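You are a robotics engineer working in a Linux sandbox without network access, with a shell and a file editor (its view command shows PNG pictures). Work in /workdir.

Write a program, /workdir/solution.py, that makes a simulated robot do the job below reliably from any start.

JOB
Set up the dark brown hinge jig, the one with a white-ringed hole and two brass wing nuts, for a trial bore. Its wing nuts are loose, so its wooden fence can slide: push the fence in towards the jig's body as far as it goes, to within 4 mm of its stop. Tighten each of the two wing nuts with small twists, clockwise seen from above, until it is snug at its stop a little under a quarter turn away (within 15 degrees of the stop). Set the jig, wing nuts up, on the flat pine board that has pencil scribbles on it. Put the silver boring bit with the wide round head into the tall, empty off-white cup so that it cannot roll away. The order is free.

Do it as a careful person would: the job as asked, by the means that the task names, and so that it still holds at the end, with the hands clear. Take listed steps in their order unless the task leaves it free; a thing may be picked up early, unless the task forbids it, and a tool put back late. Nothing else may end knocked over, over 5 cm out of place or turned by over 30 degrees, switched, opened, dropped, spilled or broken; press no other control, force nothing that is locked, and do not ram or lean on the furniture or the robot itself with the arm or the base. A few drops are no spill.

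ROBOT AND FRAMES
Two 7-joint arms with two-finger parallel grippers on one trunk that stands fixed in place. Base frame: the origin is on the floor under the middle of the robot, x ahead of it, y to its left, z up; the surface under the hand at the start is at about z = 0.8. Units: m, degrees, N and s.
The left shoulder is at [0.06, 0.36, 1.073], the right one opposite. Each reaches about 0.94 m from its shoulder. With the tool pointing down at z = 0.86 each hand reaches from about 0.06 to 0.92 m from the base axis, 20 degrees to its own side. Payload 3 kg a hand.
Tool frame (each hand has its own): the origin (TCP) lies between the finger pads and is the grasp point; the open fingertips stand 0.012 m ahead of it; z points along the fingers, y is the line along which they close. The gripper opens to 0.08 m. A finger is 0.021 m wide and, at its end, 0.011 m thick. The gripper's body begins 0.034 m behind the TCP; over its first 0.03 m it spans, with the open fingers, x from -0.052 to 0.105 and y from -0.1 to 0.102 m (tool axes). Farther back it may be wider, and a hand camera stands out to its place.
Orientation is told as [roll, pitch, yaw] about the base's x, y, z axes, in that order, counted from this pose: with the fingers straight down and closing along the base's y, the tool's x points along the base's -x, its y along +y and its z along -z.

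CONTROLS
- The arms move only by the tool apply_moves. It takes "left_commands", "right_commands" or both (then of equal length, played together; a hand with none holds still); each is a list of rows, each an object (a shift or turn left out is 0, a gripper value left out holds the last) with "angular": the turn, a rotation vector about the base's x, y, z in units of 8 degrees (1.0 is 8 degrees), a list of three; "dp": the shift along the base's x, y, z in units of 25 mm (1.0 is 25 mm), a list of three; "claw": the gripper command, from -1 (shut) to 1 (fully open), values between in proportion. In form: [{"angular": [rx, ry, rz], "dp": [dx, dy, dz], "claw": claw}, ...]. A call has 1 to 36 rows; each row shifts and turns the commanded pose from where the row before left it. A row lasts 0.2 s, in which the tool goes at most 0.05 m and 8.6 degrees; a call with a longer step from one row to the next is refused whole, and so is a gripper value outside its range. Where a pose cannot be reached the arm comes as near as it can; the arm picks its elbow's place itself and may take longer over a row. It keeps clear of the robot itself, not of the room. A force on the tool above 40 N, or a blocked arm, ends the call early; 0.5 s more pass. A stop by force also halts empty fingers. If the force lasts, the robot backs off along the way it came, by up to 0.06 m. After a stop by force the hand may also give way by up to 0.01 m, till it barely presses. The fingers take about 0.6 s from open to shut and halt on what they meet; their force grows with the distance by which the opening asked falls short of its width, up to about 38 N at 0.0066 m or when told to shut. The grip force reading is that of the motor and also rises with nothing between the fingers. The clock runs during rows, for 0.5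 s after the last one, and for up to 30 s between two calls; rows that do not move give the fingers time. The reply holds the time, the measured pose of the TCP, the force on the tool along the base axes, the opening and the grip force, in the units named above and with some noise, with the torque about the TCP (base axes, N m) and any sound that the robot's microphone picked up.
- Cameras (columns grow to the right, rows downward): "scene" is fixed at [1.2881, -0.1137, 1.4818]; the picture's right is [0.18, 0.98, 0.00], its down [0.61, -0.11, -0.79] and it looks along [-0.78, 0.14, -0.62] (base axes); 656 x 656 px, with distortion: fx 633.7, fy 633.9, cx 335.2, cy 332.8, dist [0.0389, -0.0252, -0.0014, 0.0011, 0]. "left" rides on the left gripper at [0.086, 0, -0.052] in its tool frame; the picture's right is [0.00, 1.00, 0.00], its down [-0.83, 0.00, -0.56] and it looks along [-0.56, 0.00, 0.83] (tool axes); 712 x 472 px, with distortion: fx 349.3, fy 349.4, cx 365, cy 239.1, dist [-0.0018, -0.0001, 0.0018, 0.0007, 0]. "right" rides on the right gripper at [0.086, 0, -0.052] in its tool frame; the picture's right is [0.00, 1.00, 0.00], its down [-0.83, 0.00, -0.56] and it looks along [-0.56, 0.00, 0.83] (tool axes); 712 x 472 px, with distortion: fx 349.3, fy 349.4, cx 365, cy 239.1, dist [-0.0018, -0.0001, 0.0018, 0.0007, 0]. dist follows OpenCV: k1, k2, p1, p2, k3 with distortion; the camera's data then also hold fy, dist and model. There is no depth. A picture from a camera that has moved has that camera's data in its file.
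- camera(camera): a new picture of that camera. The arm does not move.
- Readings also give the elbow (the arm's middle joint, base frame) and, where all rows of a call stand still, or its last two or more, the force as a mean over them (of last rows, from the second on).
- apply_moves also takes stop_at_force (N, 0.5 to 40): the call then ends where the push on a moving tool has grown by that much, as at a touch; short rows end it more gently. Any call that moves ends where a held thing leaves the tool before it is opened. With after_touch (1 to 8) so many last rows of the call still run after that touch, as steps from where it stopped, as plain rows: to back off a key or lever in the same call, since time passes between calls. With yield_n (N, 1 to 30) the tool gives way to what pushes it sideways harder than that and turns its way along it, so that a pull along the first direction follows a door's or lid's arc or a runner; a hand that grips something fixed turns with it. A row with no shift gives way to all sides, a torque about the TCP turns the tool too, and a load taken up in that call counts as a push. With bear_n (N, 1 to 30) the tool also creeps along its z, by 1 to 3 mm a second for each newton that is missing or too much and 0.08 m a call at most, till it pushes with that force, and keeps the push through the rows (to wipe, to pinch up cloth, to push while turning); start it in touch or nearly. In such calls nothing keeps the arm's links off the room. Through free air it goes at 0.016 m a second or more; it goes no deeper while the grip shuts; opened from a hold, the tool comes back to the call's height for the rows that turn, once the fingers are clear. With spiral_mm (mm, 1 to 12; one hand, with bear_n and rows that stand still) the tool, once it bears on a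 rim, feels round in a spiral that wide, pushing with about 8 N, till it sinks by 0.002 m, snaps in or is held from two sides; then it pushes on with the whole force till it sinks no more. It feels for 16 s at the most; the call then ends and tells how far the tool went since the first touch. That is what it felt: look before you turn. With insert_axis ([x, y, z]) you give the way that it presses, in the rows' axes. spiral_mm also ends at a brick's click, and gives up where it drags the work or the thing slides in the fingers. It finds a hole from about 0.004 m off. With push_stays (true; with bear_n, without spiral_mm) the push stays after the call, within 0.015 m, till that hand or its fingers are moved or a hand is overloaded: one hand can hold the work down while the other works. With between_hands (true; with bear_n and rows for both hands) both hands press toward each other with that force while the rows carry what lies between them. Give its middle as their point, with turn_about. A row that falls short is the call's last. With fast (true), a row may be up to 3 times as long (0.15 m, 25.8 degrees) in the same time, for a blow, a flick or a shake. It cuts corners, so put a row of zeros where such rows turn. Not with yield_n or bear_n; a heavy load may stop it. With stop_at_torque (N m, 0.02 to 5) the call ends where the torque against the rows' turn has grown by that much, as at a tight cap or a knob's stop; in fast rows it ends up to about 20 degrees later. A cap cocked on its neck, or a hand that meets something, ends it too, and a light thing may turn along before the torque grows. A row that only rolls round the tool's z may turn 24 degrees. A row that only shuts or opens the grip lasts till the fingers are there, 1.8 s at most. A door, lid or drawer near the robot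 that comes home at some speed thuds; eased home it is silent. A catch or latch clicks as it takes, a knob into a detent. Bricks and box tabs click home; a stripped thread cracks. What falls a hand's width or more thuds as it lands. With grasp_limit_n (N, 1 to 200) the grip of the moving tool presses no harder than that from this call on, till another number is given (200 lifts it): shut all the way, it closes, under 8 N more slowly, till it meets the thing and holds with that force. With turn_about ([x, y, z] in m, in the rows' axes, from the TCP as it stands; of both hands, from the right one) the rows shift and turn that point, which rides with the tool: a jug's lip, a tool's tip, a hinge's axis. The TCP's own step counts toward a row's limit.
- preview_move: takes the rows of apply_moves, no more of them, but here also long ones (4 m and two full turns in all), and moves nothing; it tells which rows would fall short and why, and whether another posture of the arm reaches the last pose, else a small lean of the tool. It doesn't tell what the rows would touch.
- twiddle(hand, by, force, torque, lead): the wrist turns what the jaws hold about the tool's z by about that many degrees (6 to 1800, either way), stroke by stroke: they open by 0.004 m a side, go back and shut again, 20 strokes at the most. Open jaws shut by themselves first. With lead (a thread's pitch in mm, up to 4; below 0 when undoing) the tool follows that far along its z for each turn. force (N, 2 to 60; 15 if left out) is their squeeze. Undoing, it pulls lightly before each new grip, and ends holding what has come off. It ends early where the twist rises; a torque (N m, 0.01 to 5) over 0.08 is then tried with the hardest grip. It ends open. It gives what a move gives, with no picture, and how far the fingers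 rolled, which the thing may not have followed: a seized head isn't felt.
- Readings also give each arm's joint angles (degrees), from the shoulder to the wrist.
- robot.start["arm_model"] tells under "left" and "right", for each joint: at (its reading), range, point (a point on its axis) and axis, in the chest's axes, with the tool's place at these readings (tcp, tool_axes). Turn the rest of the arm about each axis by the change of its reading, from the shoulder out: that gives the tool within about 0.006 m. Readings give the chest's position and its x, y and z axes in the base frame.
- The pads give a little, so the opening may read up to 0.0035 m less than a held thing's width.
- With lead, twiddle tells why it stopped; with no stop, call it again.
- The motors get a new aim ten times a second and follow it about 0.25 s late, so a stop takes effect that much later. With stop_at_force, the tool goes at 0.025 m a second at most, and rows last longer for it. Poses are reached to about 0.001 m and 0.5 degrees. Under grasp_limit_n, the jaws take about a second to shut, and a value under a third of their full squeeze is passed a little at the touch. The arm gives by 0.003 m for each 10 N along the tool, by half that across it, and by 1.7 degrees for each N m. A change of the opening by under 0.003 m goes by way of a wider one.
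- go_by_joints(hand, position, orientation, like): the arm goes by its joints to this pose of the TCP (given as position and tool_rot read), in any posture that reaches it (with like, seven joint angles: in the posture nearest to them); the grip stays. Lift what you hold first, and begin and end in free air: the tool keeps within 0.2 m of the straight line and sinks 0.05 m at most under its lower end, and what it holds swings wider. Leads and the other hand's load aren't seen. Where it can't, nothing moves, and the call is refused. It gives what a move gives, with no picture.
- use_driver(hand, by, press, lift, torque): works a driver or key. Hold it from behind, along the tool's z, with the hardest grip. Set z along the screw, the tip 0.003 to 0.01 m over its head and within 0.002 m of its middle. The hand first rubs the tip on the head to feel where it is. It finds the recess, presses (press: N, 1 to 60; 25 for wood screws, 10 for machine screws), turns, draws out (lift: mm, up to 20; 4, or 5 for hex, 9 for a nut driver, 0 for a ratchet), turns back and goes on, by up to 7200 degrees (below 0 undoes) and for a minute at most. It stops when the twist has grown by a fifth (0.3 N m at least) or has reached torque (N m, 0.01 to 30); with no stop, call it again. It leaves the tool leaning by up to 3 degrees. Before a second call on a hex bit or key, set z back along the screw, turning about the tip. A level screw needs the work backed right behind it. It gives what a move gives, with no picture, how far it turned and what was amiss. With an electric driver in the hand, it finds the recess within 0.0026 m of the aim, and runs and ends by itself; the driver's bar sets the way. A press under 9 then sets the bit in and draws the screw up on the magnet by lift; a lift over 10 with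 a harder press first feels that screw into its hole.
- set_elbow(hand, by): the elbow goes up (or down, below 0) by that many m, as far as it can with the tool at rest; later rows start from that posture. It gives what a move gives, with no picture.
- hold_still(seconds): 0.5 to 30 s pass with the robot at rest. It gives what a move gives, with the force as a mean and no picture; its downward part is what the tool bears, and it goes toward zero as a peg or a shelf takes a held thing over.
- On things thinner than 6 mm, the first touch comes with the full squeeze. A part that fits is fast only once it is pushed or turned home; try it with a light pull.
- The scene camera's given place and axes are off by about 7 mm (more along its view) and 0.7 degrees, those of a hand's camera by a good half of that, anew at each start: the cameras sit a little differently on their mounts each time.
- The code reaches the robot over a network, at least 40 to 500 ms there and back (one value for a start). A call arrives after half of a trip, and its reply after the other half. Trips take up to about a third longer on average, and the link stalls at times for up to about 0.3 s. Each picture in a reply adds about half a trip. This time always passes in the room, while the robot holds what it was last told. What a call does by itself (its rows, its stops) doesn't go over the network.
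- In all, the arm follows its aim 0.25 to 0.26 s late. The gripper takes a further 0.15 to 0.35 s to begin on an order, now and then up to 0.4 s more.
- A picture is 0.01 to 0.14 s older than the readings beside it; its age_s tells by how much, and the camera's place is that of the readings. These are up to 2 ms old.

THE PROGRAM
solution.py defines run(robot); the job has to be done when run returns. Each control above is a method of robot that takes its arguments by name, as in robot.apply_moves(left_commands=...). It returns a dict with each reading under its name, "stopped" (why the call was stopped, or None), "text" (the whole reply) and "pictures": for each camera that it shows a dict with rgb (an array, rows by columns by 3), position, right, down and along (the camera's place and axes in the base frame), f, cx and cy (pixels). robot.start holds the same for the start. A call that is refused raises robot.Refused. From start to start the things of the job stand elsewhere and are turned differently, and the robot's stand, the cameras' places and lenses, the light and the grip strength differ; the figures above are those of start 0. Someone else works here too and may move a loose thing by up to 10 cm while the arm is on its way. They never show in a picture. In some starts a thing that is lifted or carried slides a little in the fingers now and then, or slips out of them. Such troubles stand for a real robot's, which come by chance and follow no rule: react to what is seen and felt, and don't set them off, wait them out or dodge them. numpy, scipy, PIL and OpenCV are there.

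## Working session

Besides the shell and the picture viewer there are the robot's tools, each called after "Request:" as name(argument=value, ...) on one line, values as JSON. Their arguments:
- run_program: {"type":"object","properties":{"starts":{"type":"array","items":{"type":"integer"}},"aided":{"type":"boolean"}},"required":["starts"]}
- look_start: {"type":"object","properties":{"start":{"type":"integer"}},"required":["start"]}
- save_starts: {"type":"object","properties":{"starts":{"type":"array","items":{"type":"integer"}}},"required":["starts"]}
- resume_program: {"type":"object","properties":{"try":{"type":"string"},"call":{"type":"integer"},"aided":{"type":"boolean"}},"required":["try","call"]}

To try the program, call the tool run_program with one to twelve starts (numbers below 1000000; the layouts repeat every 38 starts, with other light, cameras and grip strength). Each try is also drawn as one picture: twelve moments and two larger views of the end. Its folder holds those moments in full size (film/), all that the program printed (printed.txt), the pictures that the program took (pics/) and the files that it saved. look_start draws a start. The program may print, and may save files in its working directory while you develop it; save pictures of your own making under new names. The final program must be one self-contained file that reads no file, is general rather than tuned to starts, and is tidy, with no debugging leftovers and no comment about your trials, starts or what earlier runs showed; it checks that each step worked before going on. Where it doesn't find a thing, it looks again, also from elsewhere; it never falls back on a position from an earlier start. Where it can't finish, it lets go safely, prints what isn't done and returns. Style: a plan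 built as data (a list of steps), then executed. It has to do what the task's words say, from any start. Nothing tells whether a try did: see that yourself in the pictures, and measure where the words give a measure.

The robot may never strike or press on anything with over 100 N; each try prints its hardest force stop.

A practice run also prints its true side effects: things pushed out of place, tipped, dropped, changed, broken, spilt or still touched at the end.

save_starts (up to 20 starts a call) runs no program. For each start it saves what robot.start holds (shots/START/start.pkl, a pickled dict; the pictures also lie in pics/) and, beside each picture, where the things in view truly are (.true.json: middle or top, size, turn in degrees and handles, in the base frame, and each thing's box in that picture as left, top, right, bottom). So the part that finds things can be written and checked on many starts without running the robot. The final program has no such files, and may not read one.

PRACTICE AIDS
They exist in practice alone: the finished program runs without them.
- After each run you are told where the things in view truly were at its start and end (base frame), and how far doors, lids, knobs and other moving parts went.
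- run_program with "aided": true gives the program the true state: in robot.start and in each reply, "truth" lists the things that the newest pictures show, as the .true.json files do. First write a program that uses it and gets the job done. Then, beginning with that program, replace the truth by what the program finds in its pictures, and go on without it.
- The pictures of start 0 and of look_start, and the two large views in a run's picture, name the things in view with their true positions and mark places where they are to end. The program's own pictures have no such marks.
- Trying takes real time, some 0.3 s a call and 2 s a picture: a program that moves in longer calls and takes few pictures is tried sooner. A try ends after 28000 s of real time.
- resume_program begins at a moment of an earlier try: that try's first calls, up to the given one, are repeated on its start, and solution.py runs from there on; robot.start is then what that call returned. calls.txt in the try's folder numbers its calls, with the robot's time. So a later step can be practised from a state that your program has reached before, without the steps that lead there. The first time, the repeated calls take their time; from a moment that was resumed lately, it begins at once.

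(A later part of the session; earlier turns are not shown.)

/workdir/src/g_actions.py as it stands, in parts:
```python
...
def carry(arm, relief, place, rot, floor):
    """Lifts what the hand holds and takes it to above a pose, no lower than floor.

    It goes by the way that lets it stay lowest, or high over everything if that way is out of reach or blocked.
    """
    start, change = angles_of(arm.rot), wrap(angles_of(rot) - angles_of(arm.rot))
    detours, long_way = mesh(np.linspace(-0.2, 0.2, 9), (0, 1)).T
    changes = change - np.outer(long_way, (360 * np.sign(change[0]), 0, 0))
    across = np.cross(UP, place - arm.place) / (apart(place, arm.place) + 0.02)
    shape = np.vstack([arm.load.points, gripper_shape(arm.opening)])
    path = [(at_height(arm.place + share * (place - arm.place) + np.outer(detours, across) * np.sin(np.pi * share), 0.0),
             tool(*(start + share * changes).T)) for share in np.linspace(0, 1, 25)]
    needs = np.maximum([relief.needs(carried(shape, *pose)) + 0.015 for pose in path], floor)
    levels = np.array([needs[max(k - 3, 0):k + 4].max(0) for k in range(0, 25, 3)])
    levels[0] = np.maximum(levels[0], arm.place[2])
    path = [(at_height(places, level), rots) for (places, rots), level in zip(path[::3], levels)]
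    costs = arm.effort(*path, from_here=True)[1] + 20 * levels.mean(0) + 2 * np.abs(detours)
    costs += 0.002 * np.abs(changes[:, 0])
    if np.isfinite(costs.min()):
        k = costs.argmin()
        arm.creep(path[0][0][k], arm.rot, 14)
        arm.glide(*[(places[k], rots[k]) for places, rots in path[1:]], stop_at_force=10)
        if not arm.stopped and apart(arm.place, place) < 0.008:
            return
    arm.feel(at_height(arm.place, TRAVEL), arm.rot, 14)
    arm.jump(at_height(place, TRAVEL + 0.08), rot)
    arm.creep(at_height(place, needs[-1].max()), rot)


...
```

```bash
cd /workdir && for s in 121 131 123; do echo == $s; grep -B6 "TROUBLE the [a-z]* hand did not" runs/028_start$s/full.txt | grep -v "^--" | sed 's/  */ /g; s/stop_at_force/saf/; s/the //g; s/, /,/g; s/hinge //' | cut -c1-125; done
```

```text
== 121
324 #139 apply l 3 [0.7449,0.0458,0.9315] [-8.2,0.2,-94.2] F [0.3,0.8,0.2] o 0.0797 
325 glance jig 0.59 moved 0.5 err [ 0.8 -0.2 -0. ] -0.2
330 #142 apply l 17 {'saf': 6} [0.7471,0.0465,0.8514] [-8.2,0.2,-94.2] F [0.3,0.4,0.1] o 0.0797 
331 #143 apply l 4 {'saf': 6} [0.7468,0.047,0.8334] [-8.2,0.2,-94.2] F [0.2,0.0,-0.3] o 0.0797 
333 #144 apply l 3 [0.7358,0.0469,0.8336] [-8.1,0.2,-94.2] F [0.1,-0.4,1.2] o 0.0797 
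334 #145 apply l 4 {'saf': 8} [0.7328,0.0476,0.8261] [-2.4,0.0,-94.0] F [0.8,0.0,-0.2] o 0.0797 stopped in row 4 (left hand):
334 TROUBLE left hand did not arrive (stopped in row 4 (left hand): force on tool changed by as much as was asked; commanded 
== 131
370 #156 apply l 3 [0.8296,0.3031,0.931] [-8.0,-0.3,179.7] F [-0.1,1.1,-0.4] o 0.0798 
371 glance jig 0.54 moved 0.2 err [ 0.3 0.4 -0. ] -0.4
376 #159 apply l 17 {'saf': 6} [0.8295,0.3034,0.8508] [-8.0,-0.3,179.7] F [0.9,-0.2,-0.5] o 0.0798 
377 #160 apply l 4 {'saf': 6} [0.8298,0.3035,0.8336] [-8.0,-0.2,179.7] F [0.2,0.2,0.9] o 0.0798 
379 #161 apply l 3 [0.8301,0.314,0.8327] [-8.0,-0.2,179.7] F [0.5,0.3,-0.4] o 0.0798 
380 #162 apply l 4 {'saf': 8} [0.8303,0.3154,0.8297] [-4.7,-0.1,179.6] F [-1.0,0.1,-0.9] o 0.0798 stopped in row 3 (left hand
380 TROUBLE left hand did not arrive (stopped in row 3 (left hand): force on tool changed by as much as was asked; commanded 
418 glance jig 0.62 moved 0.9 err [-0.6 1. -0. ] -0.4
423 #179 apply l 17 {'saf': 6} [0.8306,0.3052,0.8512] [7.8,0.2,-0.5] F [-0.1,1.2,0.2] o 0.0798 
425 #180 apply l 4 {'saf': 6} [0.8304,0.305,0.8329] [7.8,0.2,-0.5] F [0.9,0.5,0.0] o 0.0798 
426 #181 apply l 3 [0.8305,0.3163,0.8338] [7.8,0.1,-0.5] F [-0.1,-1.7,2.1] o 0.0798 
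428 truth boring jig [0.83,0.263,0.812] 180.0 -> [0.83,0.267,0.812] 179.0 0
428 #182 apply l 4 {'saf': 8} [0.83,0.32,0.8253] [2.7,0.1,-0.6] F [0.0,0.0,0.6] o 0.0798 stopped in row 4 (left hand): force 
428 TROUBLE left hand did not arrive (stopped in row 4 (left hand): force on tool changed by as much as was asked; commanded 
464 #196 apply l 3 [0.8296,0.3084,0.9318] [7.9,0.0,-0.6] F [-0.2,1.2,0.0] o 0.0798 
466 glance jig 0.62 moved 0.6 err [-0.5 0.2 -0. ] 0.3
470 #199 apply l 17 {'saf': 6} [0.8297,0.3084,0.8519] [7.9,-0.1,-0.6] F [0.7,0.2,-0.2] o 0.0798 
472 #200 apply l 4 {'saf': 6} [0.8294,0.308,0.8335] [7.9,0.0,-0.6] F [0.3,-1.0,-0.2] o 0.0798 
474 #201 apply l 3 [0.83,0.3195,0.8327] [7.9,-0.1,-0.6] F [-0.2,-1.3,0.3] o 0.0798 
475 #202 apply l 4 {'saf': 8} [0.8295,0.322,0.8276] [4.2,0.0,-0.6] F [-0.5,-0.4,0.7] o 0.0798 stopped in row 4 (left hand): f
475 TROUBLE left hand did not arrive (stopped in row 4 (left hand): force on tool changed by as much as was asked; commanded 
== 123
117 #59 apply r 1 [0.4764,-0.1922,1.0077] [-18.1,10.0,-29.9] F [-0.3,0.1,0.0] o 0.0315 
122 #60 go_by r 0 [0.4467,-0.2446,0.9545] [0.0,0.0,128.2] F [-0.2,0.3,0.0] o 0.0315 
124 #61 apply r 3 [0.4458,-0.2451,0.9044] [0.1,0.0,128.1] F [0.4,0.1,0.6] o 0.0315 
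125 glance boring bit 0.19 moved 1.3 err [-0.4 -0.5 -0. ] -0.4
129 #64 apply r 11 {'saf': 6} [0.4463,-0.2448,0.849] [0.1,0.0,128.1] F [0.0,0.1,-0.3] o 0.0315 
131 #65 apply r 8 {'saf': 6} [0.4474,-0.2449,0.8216] [-0.1,0.0,128.1] F [-0.6,-0.5,1.2] o 0.0315 stopped in row 8 (right hand
131 TROUBLE right hand did not arrive (stopped in row 8 (right hand): force on tool changed by as much as was asked; commande
428 #177 apply l 3 [0.762,0.0205,0.9316] [8.1,0.1,-158.0] F [-0.4,-0.1,-0.5] o 0.0796 
430 glance jig 0.61 moved 0.5 err [-0.8 -0.3 -0. ] -0.2
435 #180 apply l 17 {'saf': 6} [0.7622,0.0215,0.852] [8.1,0.1,-158.0] F [-0.3,-0.6,0.1] o 0.0796 
436 #181 apply l 4 {'saf': 6} [0.7624,0.0215,0.8334] [8.1,0.1,-158.0] F [-0.2,-0.8,-0.8] o 0.0796 
438 #182 apply l 3 [0.766,0.0116,0.8333] [8.0,0.1,-158.1] F [0.6,0.3,-0.3] o 0.0796 
439 #183 apply l 4 {'saf': 8} [0.7667,0.0096,0.8279] [4.3,-0.2,-158.0] F [-0.4,0.1,-0.3] o 0.0796 stopped in row 3 (left hand
439 TROUBLE left hand did not arrive (stopped in row 3 (left hand): force on tool changed by as much as was asked; commanded 
478 #197 apply l 3 [0.7621,0.0186,0.9317] [-8.2,0.1,21.8] F [-0.5,-1.6,0.3] o 0.0796 
480 glance jig 0.60 moved 0.9 err [ 0.6 0.1 -0. ] -0.1
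484 #200 apply l 17 {'saf': 6} [0.7623,0.0196,0.8511] [-8.1,0.1,21.8] F [0.4,0.0,0.3] o 0.0796 
486 #201 apply l 4 {'saf': 6} [0.7623,0.02,0.8337] [-8.1,0.1,21.8] F [-0.4,-0.1,0.6] o 0.0796 
487 #202 apply l 3 [0.7665,0.0095,0.8329] [-8.1,0.1,21.8] F [-0.2,1.0,0.1] o 0.0797 
489 #203 apply l 4 {'saf': 8} [0.7665,0.0083,0.8309] [-5.9,0.1,21.8] F [0.1,0.6,0.1] o 0.0796 stopped in row 3 (left hand): f
489 TROUBLE left hand did not arrive (stopped in row 3 (left hand): force on tool changed by as much as was asked; commanded 
523 #217 apply l 3 [0.7636,0.0181,0.9308] [-7.9,0.2,21.5] F [-0.1,0.8,0.8] o 0.0796 
525 glance jig 0.60 moved 0.4 err [ 0.1 1. -0. ] -0.2
530 #220 apply l 17 {'saf': 6} [0.7628,0.0192,0.852] [-8.0,0.0,21.8] F [-0.4,0.4,-0.7] o 0.0796 
531 #221 apply l 4 {'saf': 6} [0.7629,0.0192,0.8337] [-8.0,0.0,21.8] F [0.3,0.2,-0.1] o 0.0796 
533 #222 apply l 3 [0.7668,0.0084,0.8343] [-8.0,0.0,21.8] F [0.4,0.7,-0.4] o 0.0796 
534 #223 apply l 4 {'saf': 8} [0.7676,0.0078,0.8338] [-6.5,0.1,21.9] F [-1.1,-0.1,0.3] o 0.0796 stopped in row 2 (left hand):
534 TROUBLE left hand did not arrive (stopped in row 2 (left hand): force on tool changed by as much as was asked; commanded 
```

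```bash
cd /workdir && grep -h "see the boring\|glance the boring" runs/028*/full.txt | cut -c1-130; grep -h -A1 "stop_at_force': 8" runs/0{21,28}*/full.txt | grep "apply [lr] 1 " | awk '{print $NF, $(NF-1)}' | tr '\n' ' '; echo; grep -B12 -A3 "TROUBLE no hand" runs/028_start143/full.txt | grep -v "#" | cut -c1-150 | head -30
```

```text
96  see the boring bit 0.35 [0.343, -0.38, 0.816, 242.505, 9.0, 0.0] err [-0.   0.9 -0. ] -0.5
117  glance the boring bit 0.22 moved 2.2 err [ 0.  -1.3 -0. ] 0.3
103  see the boring bit 0.27 [0.456, -0.257, 0.816, 128.205, 9.0, 0.0] err [ 0.9 -0.6 -0. ] -0.8
125  glance the boring bit 0.19 moved 1.3 err [-0.4 -0.5 -0. ] -0.4
148  see the boring bit 0.27 [0.456, -0.257, 0.816, 129.077, 9.0, 0.0] err [ 0.4 -0.9 -0. ] 0.1
170  glance the boring bit 0.18 moved 0.9 err [-0.4 -0.6 -0. ] -0.2
96  see the boring bit 0.34 [0.317, -0.22, 0.816, 313.395, 9.0, 0.0] err [-0.4  1.1 -0. ] 0.4
120  glance the boring bit 0.19 moved 1.8 err [ 0.8 -0.2 -0. ] 0.4
230  see the boring bit 0.41 [0.251, 0.288, 0.811, -13.085, -99.917, 0.0] err [ -1.9 -21.    0.8] 84.9
103  see the boring bit 0.32 [0.352, -0.206, 0.816, 317.561, 9.0, 0.0] err [-0.8  1.7 -0. ] -0.4
123  glance the boring bit 0.21 moved 1.4 err [ 0.5  1.2 -0. ] 0.5
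152  see the boring bit 0.32 [0.351, -0.209, 0.816, 320.012, 9.0, 0.0] err [-0.4  1.   7. ] -4.0
175  glance the boring bit 0.20 moved 0.1 err [-0.5  1.1  7. ] -3.8
87  see the boring bit 0.32 [0.239, -0.26, 0.816, 62.673, 9.0, 0.0] err [-0.2 -1.1 -0. ] -0.3
111  glance the boring bit 0.36 moved 0.4 err [-0.4 -1.5 -0. ] -0.2
143  see the boring bit 0.34 [0.278, -0.241, 0.816, 80.411, 9.0, 0.0] err [-1.7  0.3 22. ] 9.4
163  glance the boring bit 0.23 moved 0.1 err [-1.7  0.2 22. ] 9.4
0.0541 o 
226  see the tall cup 0.63 [0.378, 0.4, 0.8, -12.881, 0.0, 0.0] clutter 0.509 err [-0.9  0.1 -0. ] 0.0
250  see the hinge jig 0.69 [0.893, 0.046, 0.8, 297.717, 0.0, 0.0] gap 0.0200 wings [81.0, 80.0] true [0.02, 80.0, 80.0] err [ 0.6 -1.2 -0. ] -0.3
250 ACTION slide_jig_clear
270  see the scribbled board 0.75 [0.446, 0.088, 0.8, 94.813, 0.0, 0.0] err [-0.2  0.3 -0. ] -0.2
270  choose the hinge jig [81] of (169,) 1.44 first 26.69
270 TROUBLE no hand reaches the hinge jig
270 ACTION slide_jig_clear
270  choose the hinge jig [74] of (169,) 1.44 first 26.69
270 TROUBLE no hand reaches the hinge jig
270 ACTION slide_jig_clear
270  choose the hinge jig [82] of (169,) 1.65 first 26.69
270 TROUBLE no hand reaches the hinge jig
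270 ACTION slide_jig_clear
270  choose the hinge jig [89] of (169,) 1.65 first 26.69
270  choose the hinge jig [0, 85] of (2, 192) 1.31 first inf
```

```bash
cd /workdir; ls; ls src dev; wc -l src/*; cat build.sh; cat src/a_*.py src/b_*.py
```

```text
build.sh
dev
full.txt
pics
runs
shots
solution.py
src
start0
dev:
arm0.py
brief.sh
cal1.py
cam.py
cover.py
data.py
find.py
hm1.py
kin.py
layouts.py
lib.py
look1.py
m0.png
m1.png
m2.png
m3.png
mont.py
pic.py
relief.py
relief2.py
show.py
sub.py
summ.py
t10.py
t11.py
t12.py
t13.py
t14.py
t2.py
t3.py
t4.py
t5.py
t6.py
t7.py
t8.py
t9.py
t_find.py
tail.py
trouble.sh
v.png
v2.png
x1.py
x2.py
x3.py
x4.py
x5.py
x6.py
x7.py
xlib.py

src:
a_head.py
b_arm.py
c_pic.py
d_things.py
e_relief.py
f_bench.py
g_actions.py
h_plan.py
  100 src/a_head.py
  204 src/b_arm.py
  156 src/c_pic.py
  247 src/d_things.py
   83 src/e_relief.py
  167 src/f_bench.py
  396 src/g_actions.py
   58 src/h_plan.py
 1411 total
#!/bin/sh
cd /workdir
cat src/[a-h]_*.py > solution.py
[ "$1" = dev ] && cat dev/tail.py >> solution.py
python3 -c "import solution" && wc -l solution.py
"""Sets up the hinge jig for a trial bore and puts the boring bit into the cup.

The hand cameras find the things by their edges and measure a height map of the bench. Every grasp and path is
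chosen against that map and the arms' reach. PLAN, at the end of the file, lists the steps and their checks.
A pose of a thing is [x, y, z, yaw, pitch, roll]; a pose of a hand is a place and a rotation matrix.
"""
import itertools
from collections import namedtuple
from functools import partial

import cv2
import numpy as np
from scipy import fft
from scipy.optimize import least_squares
from scipy.spatial.transform import Rotation

TABLE = 0.8
BOARD_TOP = TABLE + 0.019
CUP_RIM = TABLE + 0.09
TRAVEL = 0.97  # a hand moves freely from this height on
UP = np.array([0.0, 0.0, 1.0])
LEVEL = np.array([1.0, 1.0, 0.0])

FINGERS_DOWN = np.diag([-1.0, 1.0, -1.0])
FINGERTIP, WRIST = 0.012, 0.207  # how far they are ahead of the TCP and behind it
CAMERA_AT = np.array([0.086, 0.0, -0.052])
SIGHT = np.array([-0.438, 0.0, 0.899])  # from the camera to the middle of what the fingers leave in view
CAMERA_AXES = np.array([[0.0, 1.0, 0.0], [-0.8266, 0.0, -0.5628], [-0.5628, 0.0, 0.8266]])


class Trouble(Exception):
    """An action did not go as expected."""


class Mishap(Trouble):
    """A thing slipped or was moved, through no fault of the way that was chosen."""


class Missing(Trouble):
    """A thing was not found, however it was looked for."""


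# ---------------------------------------------------------------------------------------------------- geometry

def turn(yaw, pitch=0.0, roll=0.0):
    angles = np.stack(np.broadcast_arrays(yaw, pitch, roll), -1)
    return Rotation.from_euler("ZYX", angles, degrees=True).as_matrix()


def tool(yaw, pitch=0.0, roll=0.0):
    return turn(yaw, pitch, roll) @ FINGERS_DOWN


def angles_of(rot):
    """Yaw, pitch and roll of a hand."""
    return Rotation.from_matrix(rot @ FINGERS_DOWN).as_euler("ZYX", degrees=True)


def frame(pose):
    return turn(*pose[3:])


def placed(points, pose):
    """Points of a thing, from its own frame into the base frame."""
    return np.asarray(points) @ frame(pose).T + pose[:3]


def carried(points, places, rots):
    """The same points in many poses at once."""
    return points @ np.swapaxes(rots, -1, -2) + places[..., None, :]


def at_height(place, z):
    return place[..., :3] * LEVEL + np.multiply.outer(z, UP)


def wrap(angle, period=360.0):
    return (angle + period / 2) % period - period / 2


def apart(a, b):
    """The level distance between two places."""
    return np.linalg.norm(a[..., :2] - b[..., :2], axis=-1)


def mesh(*ranges):
    """Every combination of the given values, one to a row."""
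    return np.array(list(itertools.product(*ranges)), float)


def sheet(x0, x1, y0, y1, z, step=0.014):
    """Points that cover a level rectangle."""
    return mesh(np.linspace(x0, x1, int((x1 - x0) / step) + 2), np.linspace(y0, y1, int((y1 - y0) / step) + 2), [z])


def gripper_shape(opening):
    """Points on the gripper's underside, in the tool frame."""
    fingers = [(x, side * (opening / 2 + y), z) for x in (-0.009, 0.009) for side in (-1, 1)
               for y, z in ((0.0, FINGERTIP), (0.011, FINGERTIP), (0.022, -0.007), (0.028, -0.028))]
    return np.vstack([fingers, sheet(-0.03, 0.03, -0.101, 0.101, -0.034), sheet(-0.052, 0.105, -0.022, 0.022, -0.034)])


# -------------------------------------------------------------------------------------------------------- arms

class Chain:
    """Kinematics of one arm, for many poses at once. Joint angles are in radians."""

    REST = np.radians([0, 10, 0, 110, 0, 65, -45])
    SWUNG = np.radians([-60, 0, 75, 0, 55, 0, 0])
    FOLDED = np.radians([0, -35, 0, 50, 0, -30, 0])

    def __init__(self, model, chest, chest_axes):
        axes = np.array(chest_axes).T
        self.at = np.radians(model["at"])
        self.low = np.radians(model["range"])[:, 0] + np.radians([6, 12, 6, 30, 6, 6, 6])
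        self.high = np.radians(model["range"])[:, 1] - np.radians([6, 12, 6, 2, 6, 6, 6])
        self.points = np.array(model["point"]) @ axes.T + chest
        self.axes = np.array(model["axis"]) @ axes.T
        self.axes /= np.linalg.norm(self.axes, axis=1, keepdims=True)
        self.tcp = axes @ model["tcp"] + chest
        self.tool_axes = Rotation.from_matrix(axes @ np.array(model["tool_axes"]).T).as_matrix()
        self.shoulder = self.points[0]
        self.sense = np.sign(self.axes[0, 2])

    def forward(self, joints):
        rot, shift = np.tile(np.eye(3), (len(joints), 1, 1)), np.zeros((len(joints), 3))
        points, axes = [], []
        for j in range(7):
            points.append(rot @ self.points[j] + shift)
            axes.append(rot @ self.axes[j])
            cross = np.cross(np.eye(3), self.axes[j])
            angle = (joints[:, j] - self.at[j])[:, None, None]
            rot = rot @ (np.eye(3) + np.sin(angle) * cross + (1 - np.cos(angle)) * (cross @ cross))
            shift = points[-1] - rot @ self.points[j]
        return rot @ self.tcp + shift, rot @ self.tool_axes, np.stack(points, 1), np.stack(axes, 1)

    def solve(self, places, rots, joints):
        """Joint angles for the poses, starting from the given ones, and which of the poses they reach."""
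        joints = np.clip(joints, self.low, self.high)
        for _ in range(35):
            tcp, rot, points, axes = self.forward(joints)
            error = np.hstack([places - tcp, 0.3 * Rotation.from_matrix(rots @ rot.transpose(0, 2, 1)).as_rotvec()])
            if np.abs(error).max() < 3e-4:
                break
            rates = np.concatenate([np.cross(axes, tcp[:, None] - points), 0.3 * axes], 2)
            pull = (rates @ error[..., None])[..., 0]
            rates *= ~((joints <= self.low) & (pull < 0) | (joints >= self.high) & (pull > 0))[..., None]
            step = (rates @ np.linalg.solve(rates.transpose(0, 2, 1) @ rates + 2e-4 * np.eye(6), error[..., None]))[..., 0]
            joints = np.clip(joints + step / np.maximum(1, np.abs(step).max(1, keepdims=True) / 0.3), self.low, self.high)
        return joints, (np.linalg.norm(error, axis=1) < 0.0015) & (points[:, 3, 2] > self.shoulder[2] - 0.02)

    def postures(self, places, rots):
        """Like solve, from a plain posture; the elbow swings aside only where the hand is close to the shoulder."""
        bearing = np.arctan2(places[:, 1] - self.shoulder[1], places[:, 0] - self.shoulder[0])
        yaw = np.arctan2(-rots[:, 1, 0] - rots[:, 0, 1], rots[:, 1, 1] - rots[:, 0, 0])
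        plain = np.tile(self.REST, (len(rots), 1))
        plain[:, 0] = self.sense * bearing
        plain[:, 6] += wrap(self.sense * (bearing - yaw) - self.REST[6], 2 * np.pi)
        joints, ok = self.solve(places, rots, plain)
        for swing in (-1, 1):
            todo = ~ok & (apart(places, self.shoulder) < 0.45)
            if todo.any():
                joints[todo], ok[todo] = self.solve(places[todo], rots[todo], plain[todo] + self.FOLDED + swing * self.SWUNG)
        return joints, ok

    def strain(self, joints, places, rots):
        """How awkward each posture is: a swung elbow, joints near their limits, or the hand close to a shoulder."""
        room = np.minimum(joints - self.low, self.high - joints)
        cramp = np.maximum(0.31 - np.linalg.norm(places - WRIST * rots[:, :, 2] - self.shoulder, axis=1), 0)
        ends = carried(np.array([(0.105, 0, -0.05), (0, 0.1, -0.05), (0, -0.1, -0.05)]), places, rots)
        cramp += np.maximum(0.215 - apart(np.abs(ends), np.abs(self.shoulder)).min(1), 0)
        return 0.5 * np.abs(joints[:, 2]) + 3 * np.maximum(0.2 - room, 0).sum(1) + 100 * cramp


# A thing in a hand: the fingers' opening, and its origin, axes and outer points in the tool frame.
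Load = namedtuple("Load", "thing width offset axes points")


class Arm:
    """One arm with its gripper and camera, and its latest readings."""

    def __init__(self, robot, hand):
        start = robot.start
        self.robot, self.hand = robot, hand
        self.side = 1 if hand == "left" else -1
        self.chain = Chain(start["arm_model"][hand], np.array(start["chest position"]), start["chest axes"])
        self.home = np.array([0.27, self.side * 0.72, 1.15])
        self.mount = np.zeros(6)  # how far the camera sits off its given place and axes
        self.load = None
        self.aim = None  # the commanded pose; rows count from it
        self.read(start)

    def read(self, reply):
        self.place = np.array(reply[self.hand + "_position"])
        self.rot = tool(*reply[self.hand + "_tool_rot"][::-1])
        self.joints = np.radians(reply[self.hand + "_joint angles"])
        self.opening = reply[self.hand + "_opening"]
        self.stopped = reply.get("stopped")
        if (self.stopped or self.aim is None or np.linalg.norm(self.aim[0] - self.place) > 0.005
                or np.abs(self.aim[1] - self.rot).max() > 0.03):
            self.aim = self.place, self.rot

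    def holds(self):
        return self.load is not None and self.opening > self.load.width - 0.005

    def effort(self, *poses, from_here=False):
        """For many ways at once: the joints at the first pose, and how awkward it is to go through the poses in turn."""
        count = max(max(place.size // 3, rot.size // 9) for place, rot in poses)
        joints, postures, costs = np.tile(self.joints, (count, 1)), [], np.zeros(count)
        for place, rot in poses:
            pose = np.broadcast_to(place, (count, 3)), np.broadcast_to(rot, (count, 3, 3))
            joints, ok = self.chain.solve(*pose, joints) if postures or from_here else self.chain.postures(*pose)
            postures.append(joints)
            costs = np.maximum(costs, np.where(ok, self.chain.strain(joints, *pose), np.inf))
        return postures[0], costs + 0.03 * np.abs(postures[0] - self.joints).sum(1)

    def call(self, control, **arguments):
        try:
            self.read(control(**arguments))
        except self.robot.Refused as refusal:
            self.aim = self.place, self.rot
            raise Trouble(f"the {self.hand} arm refused a move ({refusal})") from None
        if self.load and (not self.holds() or "left the tool" in (self.stopped or "")):
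            self.load = self.load._replace(width=np.inf)
            raise Mishap(f"{self.load.thing.name} slipped out of the {self.hand} hand")

    def play(self, rows, **options):
        for first in range(0, len(rows), 36):
            self.call(self.robot.apply_moves, **{self.hand + "_commands": rows[first:first + 36]}, **options)
            if self.stopped:
                break

    def glide(self, *poses, pace=0.02, swing=7.0, **options):
        """Straight lines through the poses, at most pace metres and swing degrees a row."""
        rows = []
        for place, rot in poses:
            shift, spin = place - self.aim[0], Rotation.from_matrix(rot @ self.aim[1].T).as_rotvec(degrees=True)
            count = int(max(np.linalg.norm(shift) / pace, np.linalg.norm(spin) / swing)) + 1
            rows += [{"dp": (shift / count / 0.025).tolist(), "angular": (spin / count / 8).tolist()}] * count
            self.aim = place, rot
        self.play(rows, **options)

    def move(self, *poses):
        """A glide through free air that has to arrive."""
        self.glide(*poses)
        self.expect(poses[-1][0], 0.008)

    def feel(self, place, rot, force):
        """A slow glide that ends at the first touch. Returns how far it fell short."""
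        self.glide((place, rot), pace=0.005, swing=2.5, stop_at_force=force)
        return np.linalg.norm(self.place - place)

    def creep(self, place, rot, force=6):
        """A slow glide that has to arrive without a touch."""
        if self.feel(place, rot, force) > 0.004:
            self.expect(place, 0.004)

    def expect(self, place, within):
        if self.stopped or np.linalg.norm(self.place - place) > within:
            raise Trouble(f"the {self.hand} hand did not arrive ({self.stopped or 'out of reach'})")

    def rise(self):
        z = TRAVEL + (0.06 if self.load else 0)
        if self.place[2] < z - 0.01:
            self.glide((at_height(self.place, z), self.rot))

    def jump(self, place, rot, like=None):
        """Goes by the joints to a pose in free air, in a posture like the given one if there is one."""
        like = self.effort((place, rot))[0][0] if like is None else like
        self.rise()
        self.aim = place, rot
        self.call(self.robot.go_by_joints, hand=self.hand, position=place.tolist(),
                  orientation=angles_of(rot)[::-1].tolist(), like=np.degrees(like).tolist())
        self.expect(place, 0.006)

    def park(self):
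        if apart(self.place, self.home) > 0.1 or self.place[2] < 1.1:
            self.jump(self.home, tool(60 * self.side))

    def open(self, opening):
        self.load = None
        if abs(self.opening - opening) > 0.001:
            self.play([{"claw": min(opening, 0.08) / 0.04 - 1}])

    def shut(self, least, most, what):
        """Shuts the fingers, which have to come to rest at an opening between the two given."""
        self.play([{"claw": -1.0}])
        if not least <= self.opening <= most:
            raise Trouble(f"the fingers are {1000 * self.opening:.0f} mm apart, so they do not hold {what}")

    def take(self, thing, place, rot, points):
        """Notes that the fingers hold a thing whose origin and axes are as given."""
        offset, axes = self.rot.T @ (place - self.place), self.rot.T @ rot
        self.load = Load(thing, self.opening, offset, axes, points @ axes.T + offset)

    def let_go(self, play=0.006):
        """Opens the fingers by so much and draws them back."""
        self.open(self.opening + play)
        self.glide((self.place - 0.05 * self.rot[:, 2], self.rot), pace=0.008)
        self.rise()

    def picture(self):
        self.call(self.robot.hold_still, seconds=0.5)
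        return Picture(self.robot.camera(camera=self.hand)["pictures"][self.hand], self.mount, self.opening)
```

```bash
cd /workdir; cat src/g_*.py | head -420
```

```text
# ---------------------------------------------------------------------------------------------------- carrying

def dip(load):
    """By how many degrees a held bit's shank points the way of the fingers."""
    return np.degrees(np.arcsin(load.axes[2, 0]))


def hangs(load):
    return dip(load) < -60


def carry(arm, relief, place, rot, floor):
    """Lifts what the hand holds and takes it to above a pose, no lower than floor.

    It goes by the way that lets it stay lowest, or high over everything if that way is out of reach or blocked.
    """
    start, change = angles_of(arm.rot), wrap(angles_of(rot) - angles_of(arm.rot))
    detours, long_way = mesh(np.linspace(-0.2, 0.2, 9), (0, 1)).T
    changes = change - np.outer(long_way, (360 * np.sign(change[0]), 0, 0))
    across = np.cross(UP, place - arm.place) / (apart(place, arm.place) + 0.02)
    shape = np.vstack([arm.load.points, gripper_shape(arm.opening)])
    path = [(at_height(arm.place + share * (place - arm.place) + np.outer(detours, across) * np.sin(np.pi * share), 0.0),
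             tool(*(start + share * changes).T)) for share in np.linspace(0, 1, 25)]
    needs = np.maximum([relief.needs(carried(shape, *pose)) + 0.015 for pose in path], floor)
    levels = np.array([needs[max(k - 3, 0):k + 4].max(0) for k in range(0, 25, 3)])
    levels[0] = np.maximum(levels[0], arm.place[2])
    path = [(at_height(places, level), rots) for (places, rots), level in zip(path[::3], levels)]
    costs = arm.effort(*path, from_here=True)[1] + 20 * levels.mean(0) + 2 * np.abs(detours)
    costs += 0.002 * np.abs(changes[:, 0])
    if np.isfinite(costs.min()):
        k = costs.argmin()
        arm.creep(path[0][0][k], arm.rot, 14)
        arm.glide(*[(places[k], rots[k]) for places, rots in path[1:]], stop_at_force=10)
        if not arm.stopped and apart(arm.place, place) < 0.008:
            return
    arm.feel(at_height(arm.place, TRAVEL), arm.rot, 14)
    arm.jump(at_height(place, TRAVEL + 0.08), rot)
    arm.creep(at_height(place, needs[-1].max()), rot)


def set_aside(bench, arm, next_arm=None):
    """Sets what the hand holds down on bare table; a bit so that the next arm can take it well."""
    load, relief = arm.load, bench.relief()
    x, y, yaw = mesh(np.arange(0.36, 0.7, 0.04), np.arange(-0.56, 0.57, 0.04), range(0, 360, 60)).T
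    lies = load.thing is BIT and not hangs(load)
    rots = tool(yaw, np.sign(load.axes[0, 0]) * (dip(load) - BIT.rests[0].pitch) if lies else 0)
    places = np.c_[x, y, TABLE - (rots[:, 2] @ load.points.T).min(1)]
    costs = 100 * relief.uneven(places, 0.09) + relief.clash(carried(gripper_shape(0.04), places, rots))
    costs += 5 * apart(places, arm.place)
    best = np.argsort(costs)[:300]
    places, rots, costs = places[best], rots[best], costs[best]
    joints, effort = arm.effort((places, rots))
    costs += effort + 0.1 * np.abs(joints[:, 6] - arm.joints[6])
    if next_arm:
        shanks = rots @ load.axes[:, 0]
        costs += 2 * next_arm.effort((places, tool(np.degrees(np.arctan2(shanks[:, 1], shanks[:, 0])))))[1]
    k = bench.cheapest(costs, "a bare spot")
    carry(arm, relief, places[k], rots[k], places[k][2] + 0.02)
    put_down(bench, arm)


def put_down(bench, arm):
    """Lowers what the hand holds until it touches, and lets go."""
    load = arm.load
    arm.feel(at_height(arm.place, TABLE + 0.008), arm.rot, 4)
    bench.disturb(load.thing, arm.place + arm.rot @ load.offset)
    arm.let_go()


def free_hands(bench):
    """After a setback: leaves both hands empty and clear of the bench."""
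    for arm in sorted(bench.arms, key=Arm.holds):
        if arm.holds() and not bench.other(arm).holds():
            try:
                set_aside(bench, arm)
            except Trouble:
                if arm.holds():
                    put_down(bench, arm)
        if arm.load:
            bench.disturb(arm.load.thing, at_height(arm.place, bench.hunches[arm.load.thing.name][2]))
        if arm.load or arm.place[2] < TRAVEL - 0.01:
            arm.let_go()


# ----------------------------------------------------------------------------------------------------- the bit

SHANK_NECK, SHANK_END = 0.0155, 0.0615  # where the giving and the taking hand hold the bit
SHANK_WIDTH = (0.006, 0.0115)


def bit_grips(pose):
    """Ways to take the bit: the hand's places and angles."""
    if standing(pose):
        angles = mesh(range(0, 360, 30), [0], [0])
        return np.tile(placed((SHANK_END, 0, 0), pose), (len(angles), 1)), angles
    angles = mesh((pose[3], pose[3] + 180), (0, -15, 8, 25), (0, -12, 12))
    neck, rots = placed((SHANK_NECK, 0, 0), pose), tool(*angles.T)
    lowest = carried(gripper_shape(0.032)[:16], neck, rots)[..., 2].min(1)
    return neck - rots[:, :, 2] * np.maximum(neck[2] - 0.0112 - lowest, 0)[:, None], angles


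def ways_into_cup(arm, cup):
    """For each yaw of the hand: its rotation, the joints above the cup, and the cost."""
    rots = tool(np.arange(0, 360, 30))
    return rots, *arm.effort((at_height(cup, 1.03), rots), (at_height(cup, 0.87), rots))


def pick_up_bit(bench):
    """Takes a lying bit by the neck, with the shank's end free for the other hand, or a standing one by that end.

    Where no such grip can be had, the bit is first laid down elsewhere.
    """
    for _ in range(3):
        cup, pose = bench.find(CUP).pose, bench.find(BIT).pose
        relief = bench.relief(placed(outline(BIT), pose))
        places, angles = bit_grips(pose)
        rots = tool(*angles.T)
        handy = standing(pose) | (angles[:, 0] == pose[3]) & (angles[:, 1] < 10)
        costs = relief.clash(carried(gripper_shape(0.032), places, rots)) + 0.04 * np.abs(angles[:, 1:]).sum(1)
        efforts = [arm.effort((at_height(places, places[:, 2] + 0.14), rots), (places, rots)) for arm in bench.arms]
        at_cup = np.array([ways_into_cup(arm, cup)[2].min() for arm in bench.arms])
        direct = np.where(handy, at_cup[::1 if standing(pose) else -1, None], np.inf)
        detour = 3 + at_cup.min()
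        a, k = bench.cheapest(costs + [effort for _, effort in efforts] + np.minimum(direct, detour), BIT.name)
        arm = bench.arms[a]
        bench.other(arm).park()
        arm.open(0.032)
        arm.jump(places[k] + 0.14 * UP, rots[k], efforts[a][0][k])
        arm.move((places[k] + 0.09 * UP, rots[k]))
        if not standing(pose):
            bench.confirm(arm, BIT)
        bench.disturb(BIT)
        arm.creep(places[k] + 0.035 * UP, rots[k])
        arm.creep(places[k], rots[k])
        arm.shut(*SHANK_WIDTH, "the bit's shank")
        arm.take(BIT, pose[:3], frame(pose), outline(BIT))
        bench.disturb(BIT, pose[:3])
        if direct[a, k] < detour:
            return
        set_aside(bench, arm, bench.arms[at_cup.argmin() if standing(pose) else at_cup.argmax()])
    raise Trouble("the bit does not come to lie where it can be taken well")


def hand_over_bit(bench):
    """Holds the shank up at a slant for the other hand to take along its length, so that the bit hangs head down."""
    giver = bench.holder()
    taker, load = bench.other(giver), giver.load
    if hangs(load):
        return
    slant, relief = 48, bench.relief(carried(load.points, giver.place, giver.rot))
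    giving = tool(90 * taker.side, 2 - slant - dip(load))
    taking = tool(0, 0, taker.side * (slant - 90))
    shank = -taking[:, 2]
    spots = mesh(np.arange(0.36, 0.57, 0.04), np.arange(-0.24, 0.25, 0.04), [0.94])
    costs = giver.effort((spots, giving))[1] + taker.effort((spots + 0.17 * shank, taking), (spots + 0.05 * shank, taking))[1]
    costs += 2 * relief.uneven(spots, 0.06)
    costs += 20 * np.maximum(relief.needs(carried(gripper_shape(0.01), spots, giving)), 0) + apart(spots, giver.place)
    spot = spots[bench.cheapest(costs, "a place to hand the bit over")]
    taker.open(0.034)
    carry(giver, relief, spot, giving, spot[2])
    neck = giver.place + giver.rot @ (load.offset + SHANK_NECK * load.axes[:, 0])
    end = neck + (SHANK_END - SHANK_NECK) * shank
    taker.jump(end + 0.12 * shank, taking)
    taker.move((end + 0.035 * shank, taking))
    giver.call(giver.robot.hold_still, seconds=0.5)
    taker.creep(end, taking, 4)
    taker.shut(*SHANK_WIDTH, "the bit's shank")
    taker.take(BIT, taker.place - SHANK_END * shank, taker.rot @ turn(0, 90), outline(BIT))
    giver.open(0.045)
    giver.move((giver.place - 0.08 * giver.rot[:, 2], giver.rot))
    taker.move((taker.place + 0.07 * shank, taking))
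    giver.park()


def lower_bit_into_cup(bench):
    arm = bench.holder()
    for _ in range(3):
        cup = bench.find(CUP).pose
        rots, joints, costs = ways_into_cup(arm, cup)
        k = bench.cheapest(costs, CUP.name)
        arm.jump(at_height(cup, 1.03), rots[k], joints[k])
        cup = bench.glance(arm, CUP)
        if cup is not None:
            break
    else:
        raise Trouble("the cup is not where it was seen")
    arm.move((at_height(cup, CUP_RIM + 0.105), rots[k]))
    arm.feel(at_height(cup, 0.863), rots[k], 3)
    if not arm.stopped or arm.place[2] > CUP_RIM + 0.025:
        bench.disturb(CUP)
        raise Trouble("the bit did not come down on the cup's bottom")
    bench.disturb(CUP)
    bench.disturb(BIT, at_height(cup, TABLE + 0.02))
    arm.let_go()


def bit_is_in_cup(bench):
    """Whether the bit was last at the cup, and the cup now shows something inside."""
    cup = bench.find(CUP)
    return BIT.name in bench.hunches and apart(bench.hunches[BIT.name], cup.pose) < 0.13 and clutter_in_cup(*cup) > 0.2


# ----------------------------------------------------------------------------------------------------- the jig

HOLE, BEHIND_FENCE = (0.0, 0.003, 0.024), (0.0, -0.054, 0.025)
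PINCH = np.array([0.0, -0.042, 0.019])  # the hand's place in the jig's frame while it holds the fence in
PINCH_WIDTH = (0.05, 0.057)


def pinch_opening(gap):
    return min(0.08, 0.0625 + gap)


def pinch_path(pose, gap, flip):
    """The hand's poses while one finger hooks into the hole and the other then comes down outside the fence."""
    path = []
    for lean, y, z in ((-8, -0.004, 0.034), (-8, -0.004, 0.016), (-8, -0.015, 0.016), (0, -0.019, 0.007)):
        axes = frame(pose) @ turn(0, 0, lean)
        path.append((placed((0, y, z), pose) - axes @ (0, pinch_opening(gap) / 2, -FINGERTIP), axes @ tool(flip)))
    return path


def seats(arm, relief, board, flip):
    """Ways to set the jig on the board with the hand turned by flip on it: the hand's places and rotations, and their costs."""
    ways = mesh((0, 180), np.linspace(-0.06, 0.06, 9), (0.005, -0.007, 0.017))
    axes = turn(board[3] + ways[:, 0])
    origins = at_height(board, BOARD_TOP) + (axes @ np.c_[ways[:, 1:], np.zeros(len(ways))][..., None])[..., 0]
    places, rots = origins + axes @ PINCH, axes @ tool(flip)
    costs = relief.clash(carried(jig_footprint(0, 0.011), origins, axes))
    costs += relief.clash(carried(gripper_shape(0.064)[16:], places, rots))
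    costs += 12 * np.abs(ways[:, 1]) + 50 * np.abs(ways[:, 2] - 0.005)
    joints, effort = arm.effort((places, rots))
    return places, rots, joints, costs + effort


def pinch_options(bench, relief, shifts):
    """For each arm, flip and shift of the jig: the joints above it, and the cost of taking it to the board from there."""
    sight, board = bench.find(JIG), bench.find(BOARD).pose
    gap, joints, costs = fence_gap(*sight), [], []
    footprints = placed(jig_footprint(gap, 0.012), sight.pose) + shifts[:, None]
    hemmed_in = 0.5 * relief.hits(footprints) + 20 * np.maximum(relief.needs(footprints) - 0.01, 0)
    for arm, flip in itertools.product(bench.arms, (0, 180)):
        (above, leaning), _, _, (down, level) = pinch_path(sight.pose, gap, flip)
        first, effort = arm.effort((above + shifts + 0.13 * UP, leaning), (down + shifts, leaning), (down + shifts, level))
        clash = relief.clash(carried(gripper_shape(pinch_opening(gap)), down + shifts, level))
        joints.append(first)
        costs.append(effort + clash + hemmed_in + seats(arm, relief, board, flip)[3].min())
    return np.reshape(joints, (2, 2, -1, 7)), np.reshape(costs, (2, 2, -1))


def jig_relief(bench):
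    bench.find(BOARD)
    sight = bench.find(JIG)
    return bench.relief(placed(jig_bulk(fence_gap(*sight)), sight.pose))


def slide_jig_clear(bench):
    """Slides the jig over the table until it can be pinched: within reach, and out from beside or under other things."""
    ways = mesh(range(0, 360, 15), (0.025, 0.05, 0.075, 0.1, 0.13, 0.16, 0.2))
    shifts = np.vstack([np.zeros(3), turn(ways[:, 0])[:, :, 0] * ways[:, 1:]])
    for _ in range(4):
        relief, sight = jig_relief(bench), bench.find(JIG)
        if sight.pose[2] > TABLE + 0.004:
            return
        footprint = placed(jig_footprint(fence_gap(*sight), 0.006), sight.pose)
        hits = np.array([relief.clash(footprint + share * shifts[:, None]) for share in np.linspace(0, 1, 13)])
        lengths = np.linalg.norm(shifts, axis=1)
        costs = np.maximum(np.diff(hits, axis=0), 0).sum(0) + np.where(lengths > 0, 0.8 + 4 * lengths, 0)
        far = np.min([apart(sight.pose[:3] + shifts, arm.chain.shoulder) for arm in bench.arms], 0)
        costs += np.minimum(pinch_options(bench, relief, shifts)[1].min((0, 1)), 30 * far)
        shift = shifts[bench.cheapest(costs, JIG.name)]
        if not shift.any():
            return
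        drag_jig(bench, relief, shift)


def drag_jig(bench, relief, shift):
    """Hooks the shut fingers into the jig's hole, or behind its fence if that is out and leads, and draws it along."""
    sight, way = bench.find(JIG), shift / np.linalg.norm(shift)
    yaws, leans, at_fence = mesh(range(0, 360, 15), (0, 10, 20, 28), (0, 1)).T
    rots, hooks, shift = tool(yaws, leans), np.where(at_fence[:, None], BEHIND_FENCE, HOLE), shift + 0.006 * way
    offsets = rots[:, :, 2] * (0.011 - 0.00015 * leans - FINGERTIP)[:, None]
    places, backs = placed(hooks, sight.pose) + offsets, -0.04 * rots[:, :, 2]
    fence_leads = fence_gap(*sight) > 0.016 and way @ frame(sight.pose)[:, 1] < -0.75
    costs = 0.015 * leans + np.where(at_fence, 0.8 if fence_leads else np.inf, 0)
    for share in np.linspace(0, 1, 5):
        costs += 0.4 * relief.clash(carried(gripper_shape(0), places + share * shift, rots))
    aboves = at_height(places + backs, TRAVEL)
    efforts = [arm.effort((aboves, rots), (places, rots), (places + shift, rots)) for arm in bench.arms]
    a, k = bench.cheapest([costs + effort for _, effort in efforts], JIG.name)
    arm, rot = bench.arms[a], rots[k]
    bench.other(arm).park()
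    arm.open(0)
    arm.jump(aboves[k], rot, efforts[a][0][k])
    pose = bench.confirm(arm, JIG)
    place = placed(hooks[k], pose) + offsets[k]
    bench.disturb(JIG)
    arm.move((at_height(place + backs[k], 0.92), rot))
    arm.creep(place + backs[k], rot)
    arm.creep(place, rot)
    arm.feel(place + shift, rot, 10)
    bench.disturb(JIG, pose[:3] + (arm.place - place) * LEVEL)
    arm.glide((arm.place + backs[k], rot), pace=0.008)
    arm.rise()


def push_fence_in(bench):
    """Pinches the fence against the body, one finger in the hole; the same grip then carries the jig."""
    relief, sight = jig_relief(bench), bench.find(JIG)
    gap = fence_gap(*sight)
    if gap > 0.004 and min(wing_slack(wing, *sight) for wing in WINGS) < 30:
        raise Trouble("a wing nut already locks the fence")
    joints, costs = pinch_options(bench, relief, np.zeros((1, 3)))
    a, f, _ = k = bench.cheapest(costs, JIG.name)
    arm, flip = bench.arms[a], 180 * f
    above, leaning = pinch_path(sight.pose, gap, flip)[0]
    bench.other(arm).park()
    arm.open(pinch_opening(gap))
    arm.jump(above + 0.13 * UP, leaning, joints[k])
    arm.move((above + 0.08 * UP, leaning))
    pose = bench.confirm(arm, JIG)
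    above, inside, hooked, down = pinch_path(pose, gap, flip)
    bench.disturb(JIG)
    arm.creep(*above)
    arm.creep(*inside)
    arm.glide(hooked, pace=0.005)
    arm.creep(*down, 8)
    arm.shut(*PINCH_WIDTH, "the fence at its stop")
    axes = arm.rot @ tool(flip).T
    arm.take(JIG, arm.place - axes @ PINCH, axes, jig_bulk(0))


def set_jig_on_board(bench):
    arm = bench.holder()
    load = arm.load
    relief = bench.relief(placed(jig_bulk(0.02), bench.hunches[JIG.name]))
    for _ in range(3):
        places, rots, joints, costs = seats(arm, relief, bench.find(BOARD).pose, 180 * (load.axes[1, 1] < 0))
        k = bench.cheapest(costs + 0.1 * np.abs(joints[:, 6] - arm.joints[6]), BOARD.name)
        carry(arm, relief, places[k], rots[k], places[k][2] + 0.025)
        if not bench.board_moved(arm):
            break
    arm.feel(places[k] - 0.01 * UP, rots[k], 6)
    if not arm.stopped or arm.place[2] > places[k][2] + 0.016:
        bench.disturb(BOARD)
        raise Trouble("the jig did not come down on the board")
    axes = arm.rot @ load.axes
    bench.disturb(JIG, at_height(arm.place + arm.rot @ load.offset, BOARD_TOP), np.degrees(np.arctan2(axes[1, 0], axes[0, 0])))
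    arm.let_go(0.01)


def fence_is_in(bench):
    return fence_gap(*bench.find(JIG)) <= 0.003


def jig_is_on_board(bench):
    pose, board = bench.find(JIG).pose, bench.find(BOARD).pose
    along, across, _ = np.abs((pose[:3] - board[:3]) @ frame(board))
    return abs(pose[2] - BOARD_TOP) < 0.004 and np.abs(pose[4:]).max() < 3 and along < 0.075 and across < 0.025


def tighten(wing, bench):
    """Small twists with a fresh grip for each; the last one presses down, so that the nut turns and not the jig."""
    if not fence_is_in(bench):
        raise Trouble("the fence has to be in before the wing nuts are tightened")
    relief, sight = jig_relief(bench), bench.find(JIG)
    slack, grip = wing_slack(wing, *sight), wing.pivot + 0.0465 * UP
    place, blades = placed(grip, sight.pose), wing.stop + slack + np.array([0, 180])
    path = [(place, tool(sight.pose[3] + blades - twist)) for twist in np.linspace(0, slack + 8, 5)]
    costs = sum(relief.clash(carried(gripper_shape(0.02), *pose)) for pose in path)
    efforts = [arm.effort((place + 0.12 * UP, path[0][1]), *path) for arm in bench.arms]
    a, k = bench.cheapest([costs + effort for _, effort in efforts], "the wing nut")
    arm = bench.arms[a]
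    bench.other(arm).park()
    arm.open(0.024)
    arm.jump(place + 0.12 * UP, path[0][1][k], efforts[a][0][k])
    pose = bench.confirm(arm, JIG)
    place, yaw = placed(grip, pose), pose[3] + blades[k]
    bench.disturb(JIG)
    arm.move((place + 0.05 * UP, tool(yaw)))
    arm.creep(place, tool(yaw))
    while slack > 36:
        twist = min(25, slack - 25)
        arm.shut(0.002, 0.007, "the wing nut's blade")
        slack, yaw = slack - twist, yaw - twist
        arm.glide((place, tool(yaw)), swing=5)
        arm.open(0.016)
    arm.shut(0.002, 0.007, "the wing nut's blade")
    arm.play([{}] * 3 + [{"angular": [0, 0, -(slack + 2) / 8 / 8]}] * 8, bear_n=20)
    arm.let_go(0.012)


def is_snug(wing, bench):
    return wing_slack(wing, *bench.find(JIG)) <= 8
```

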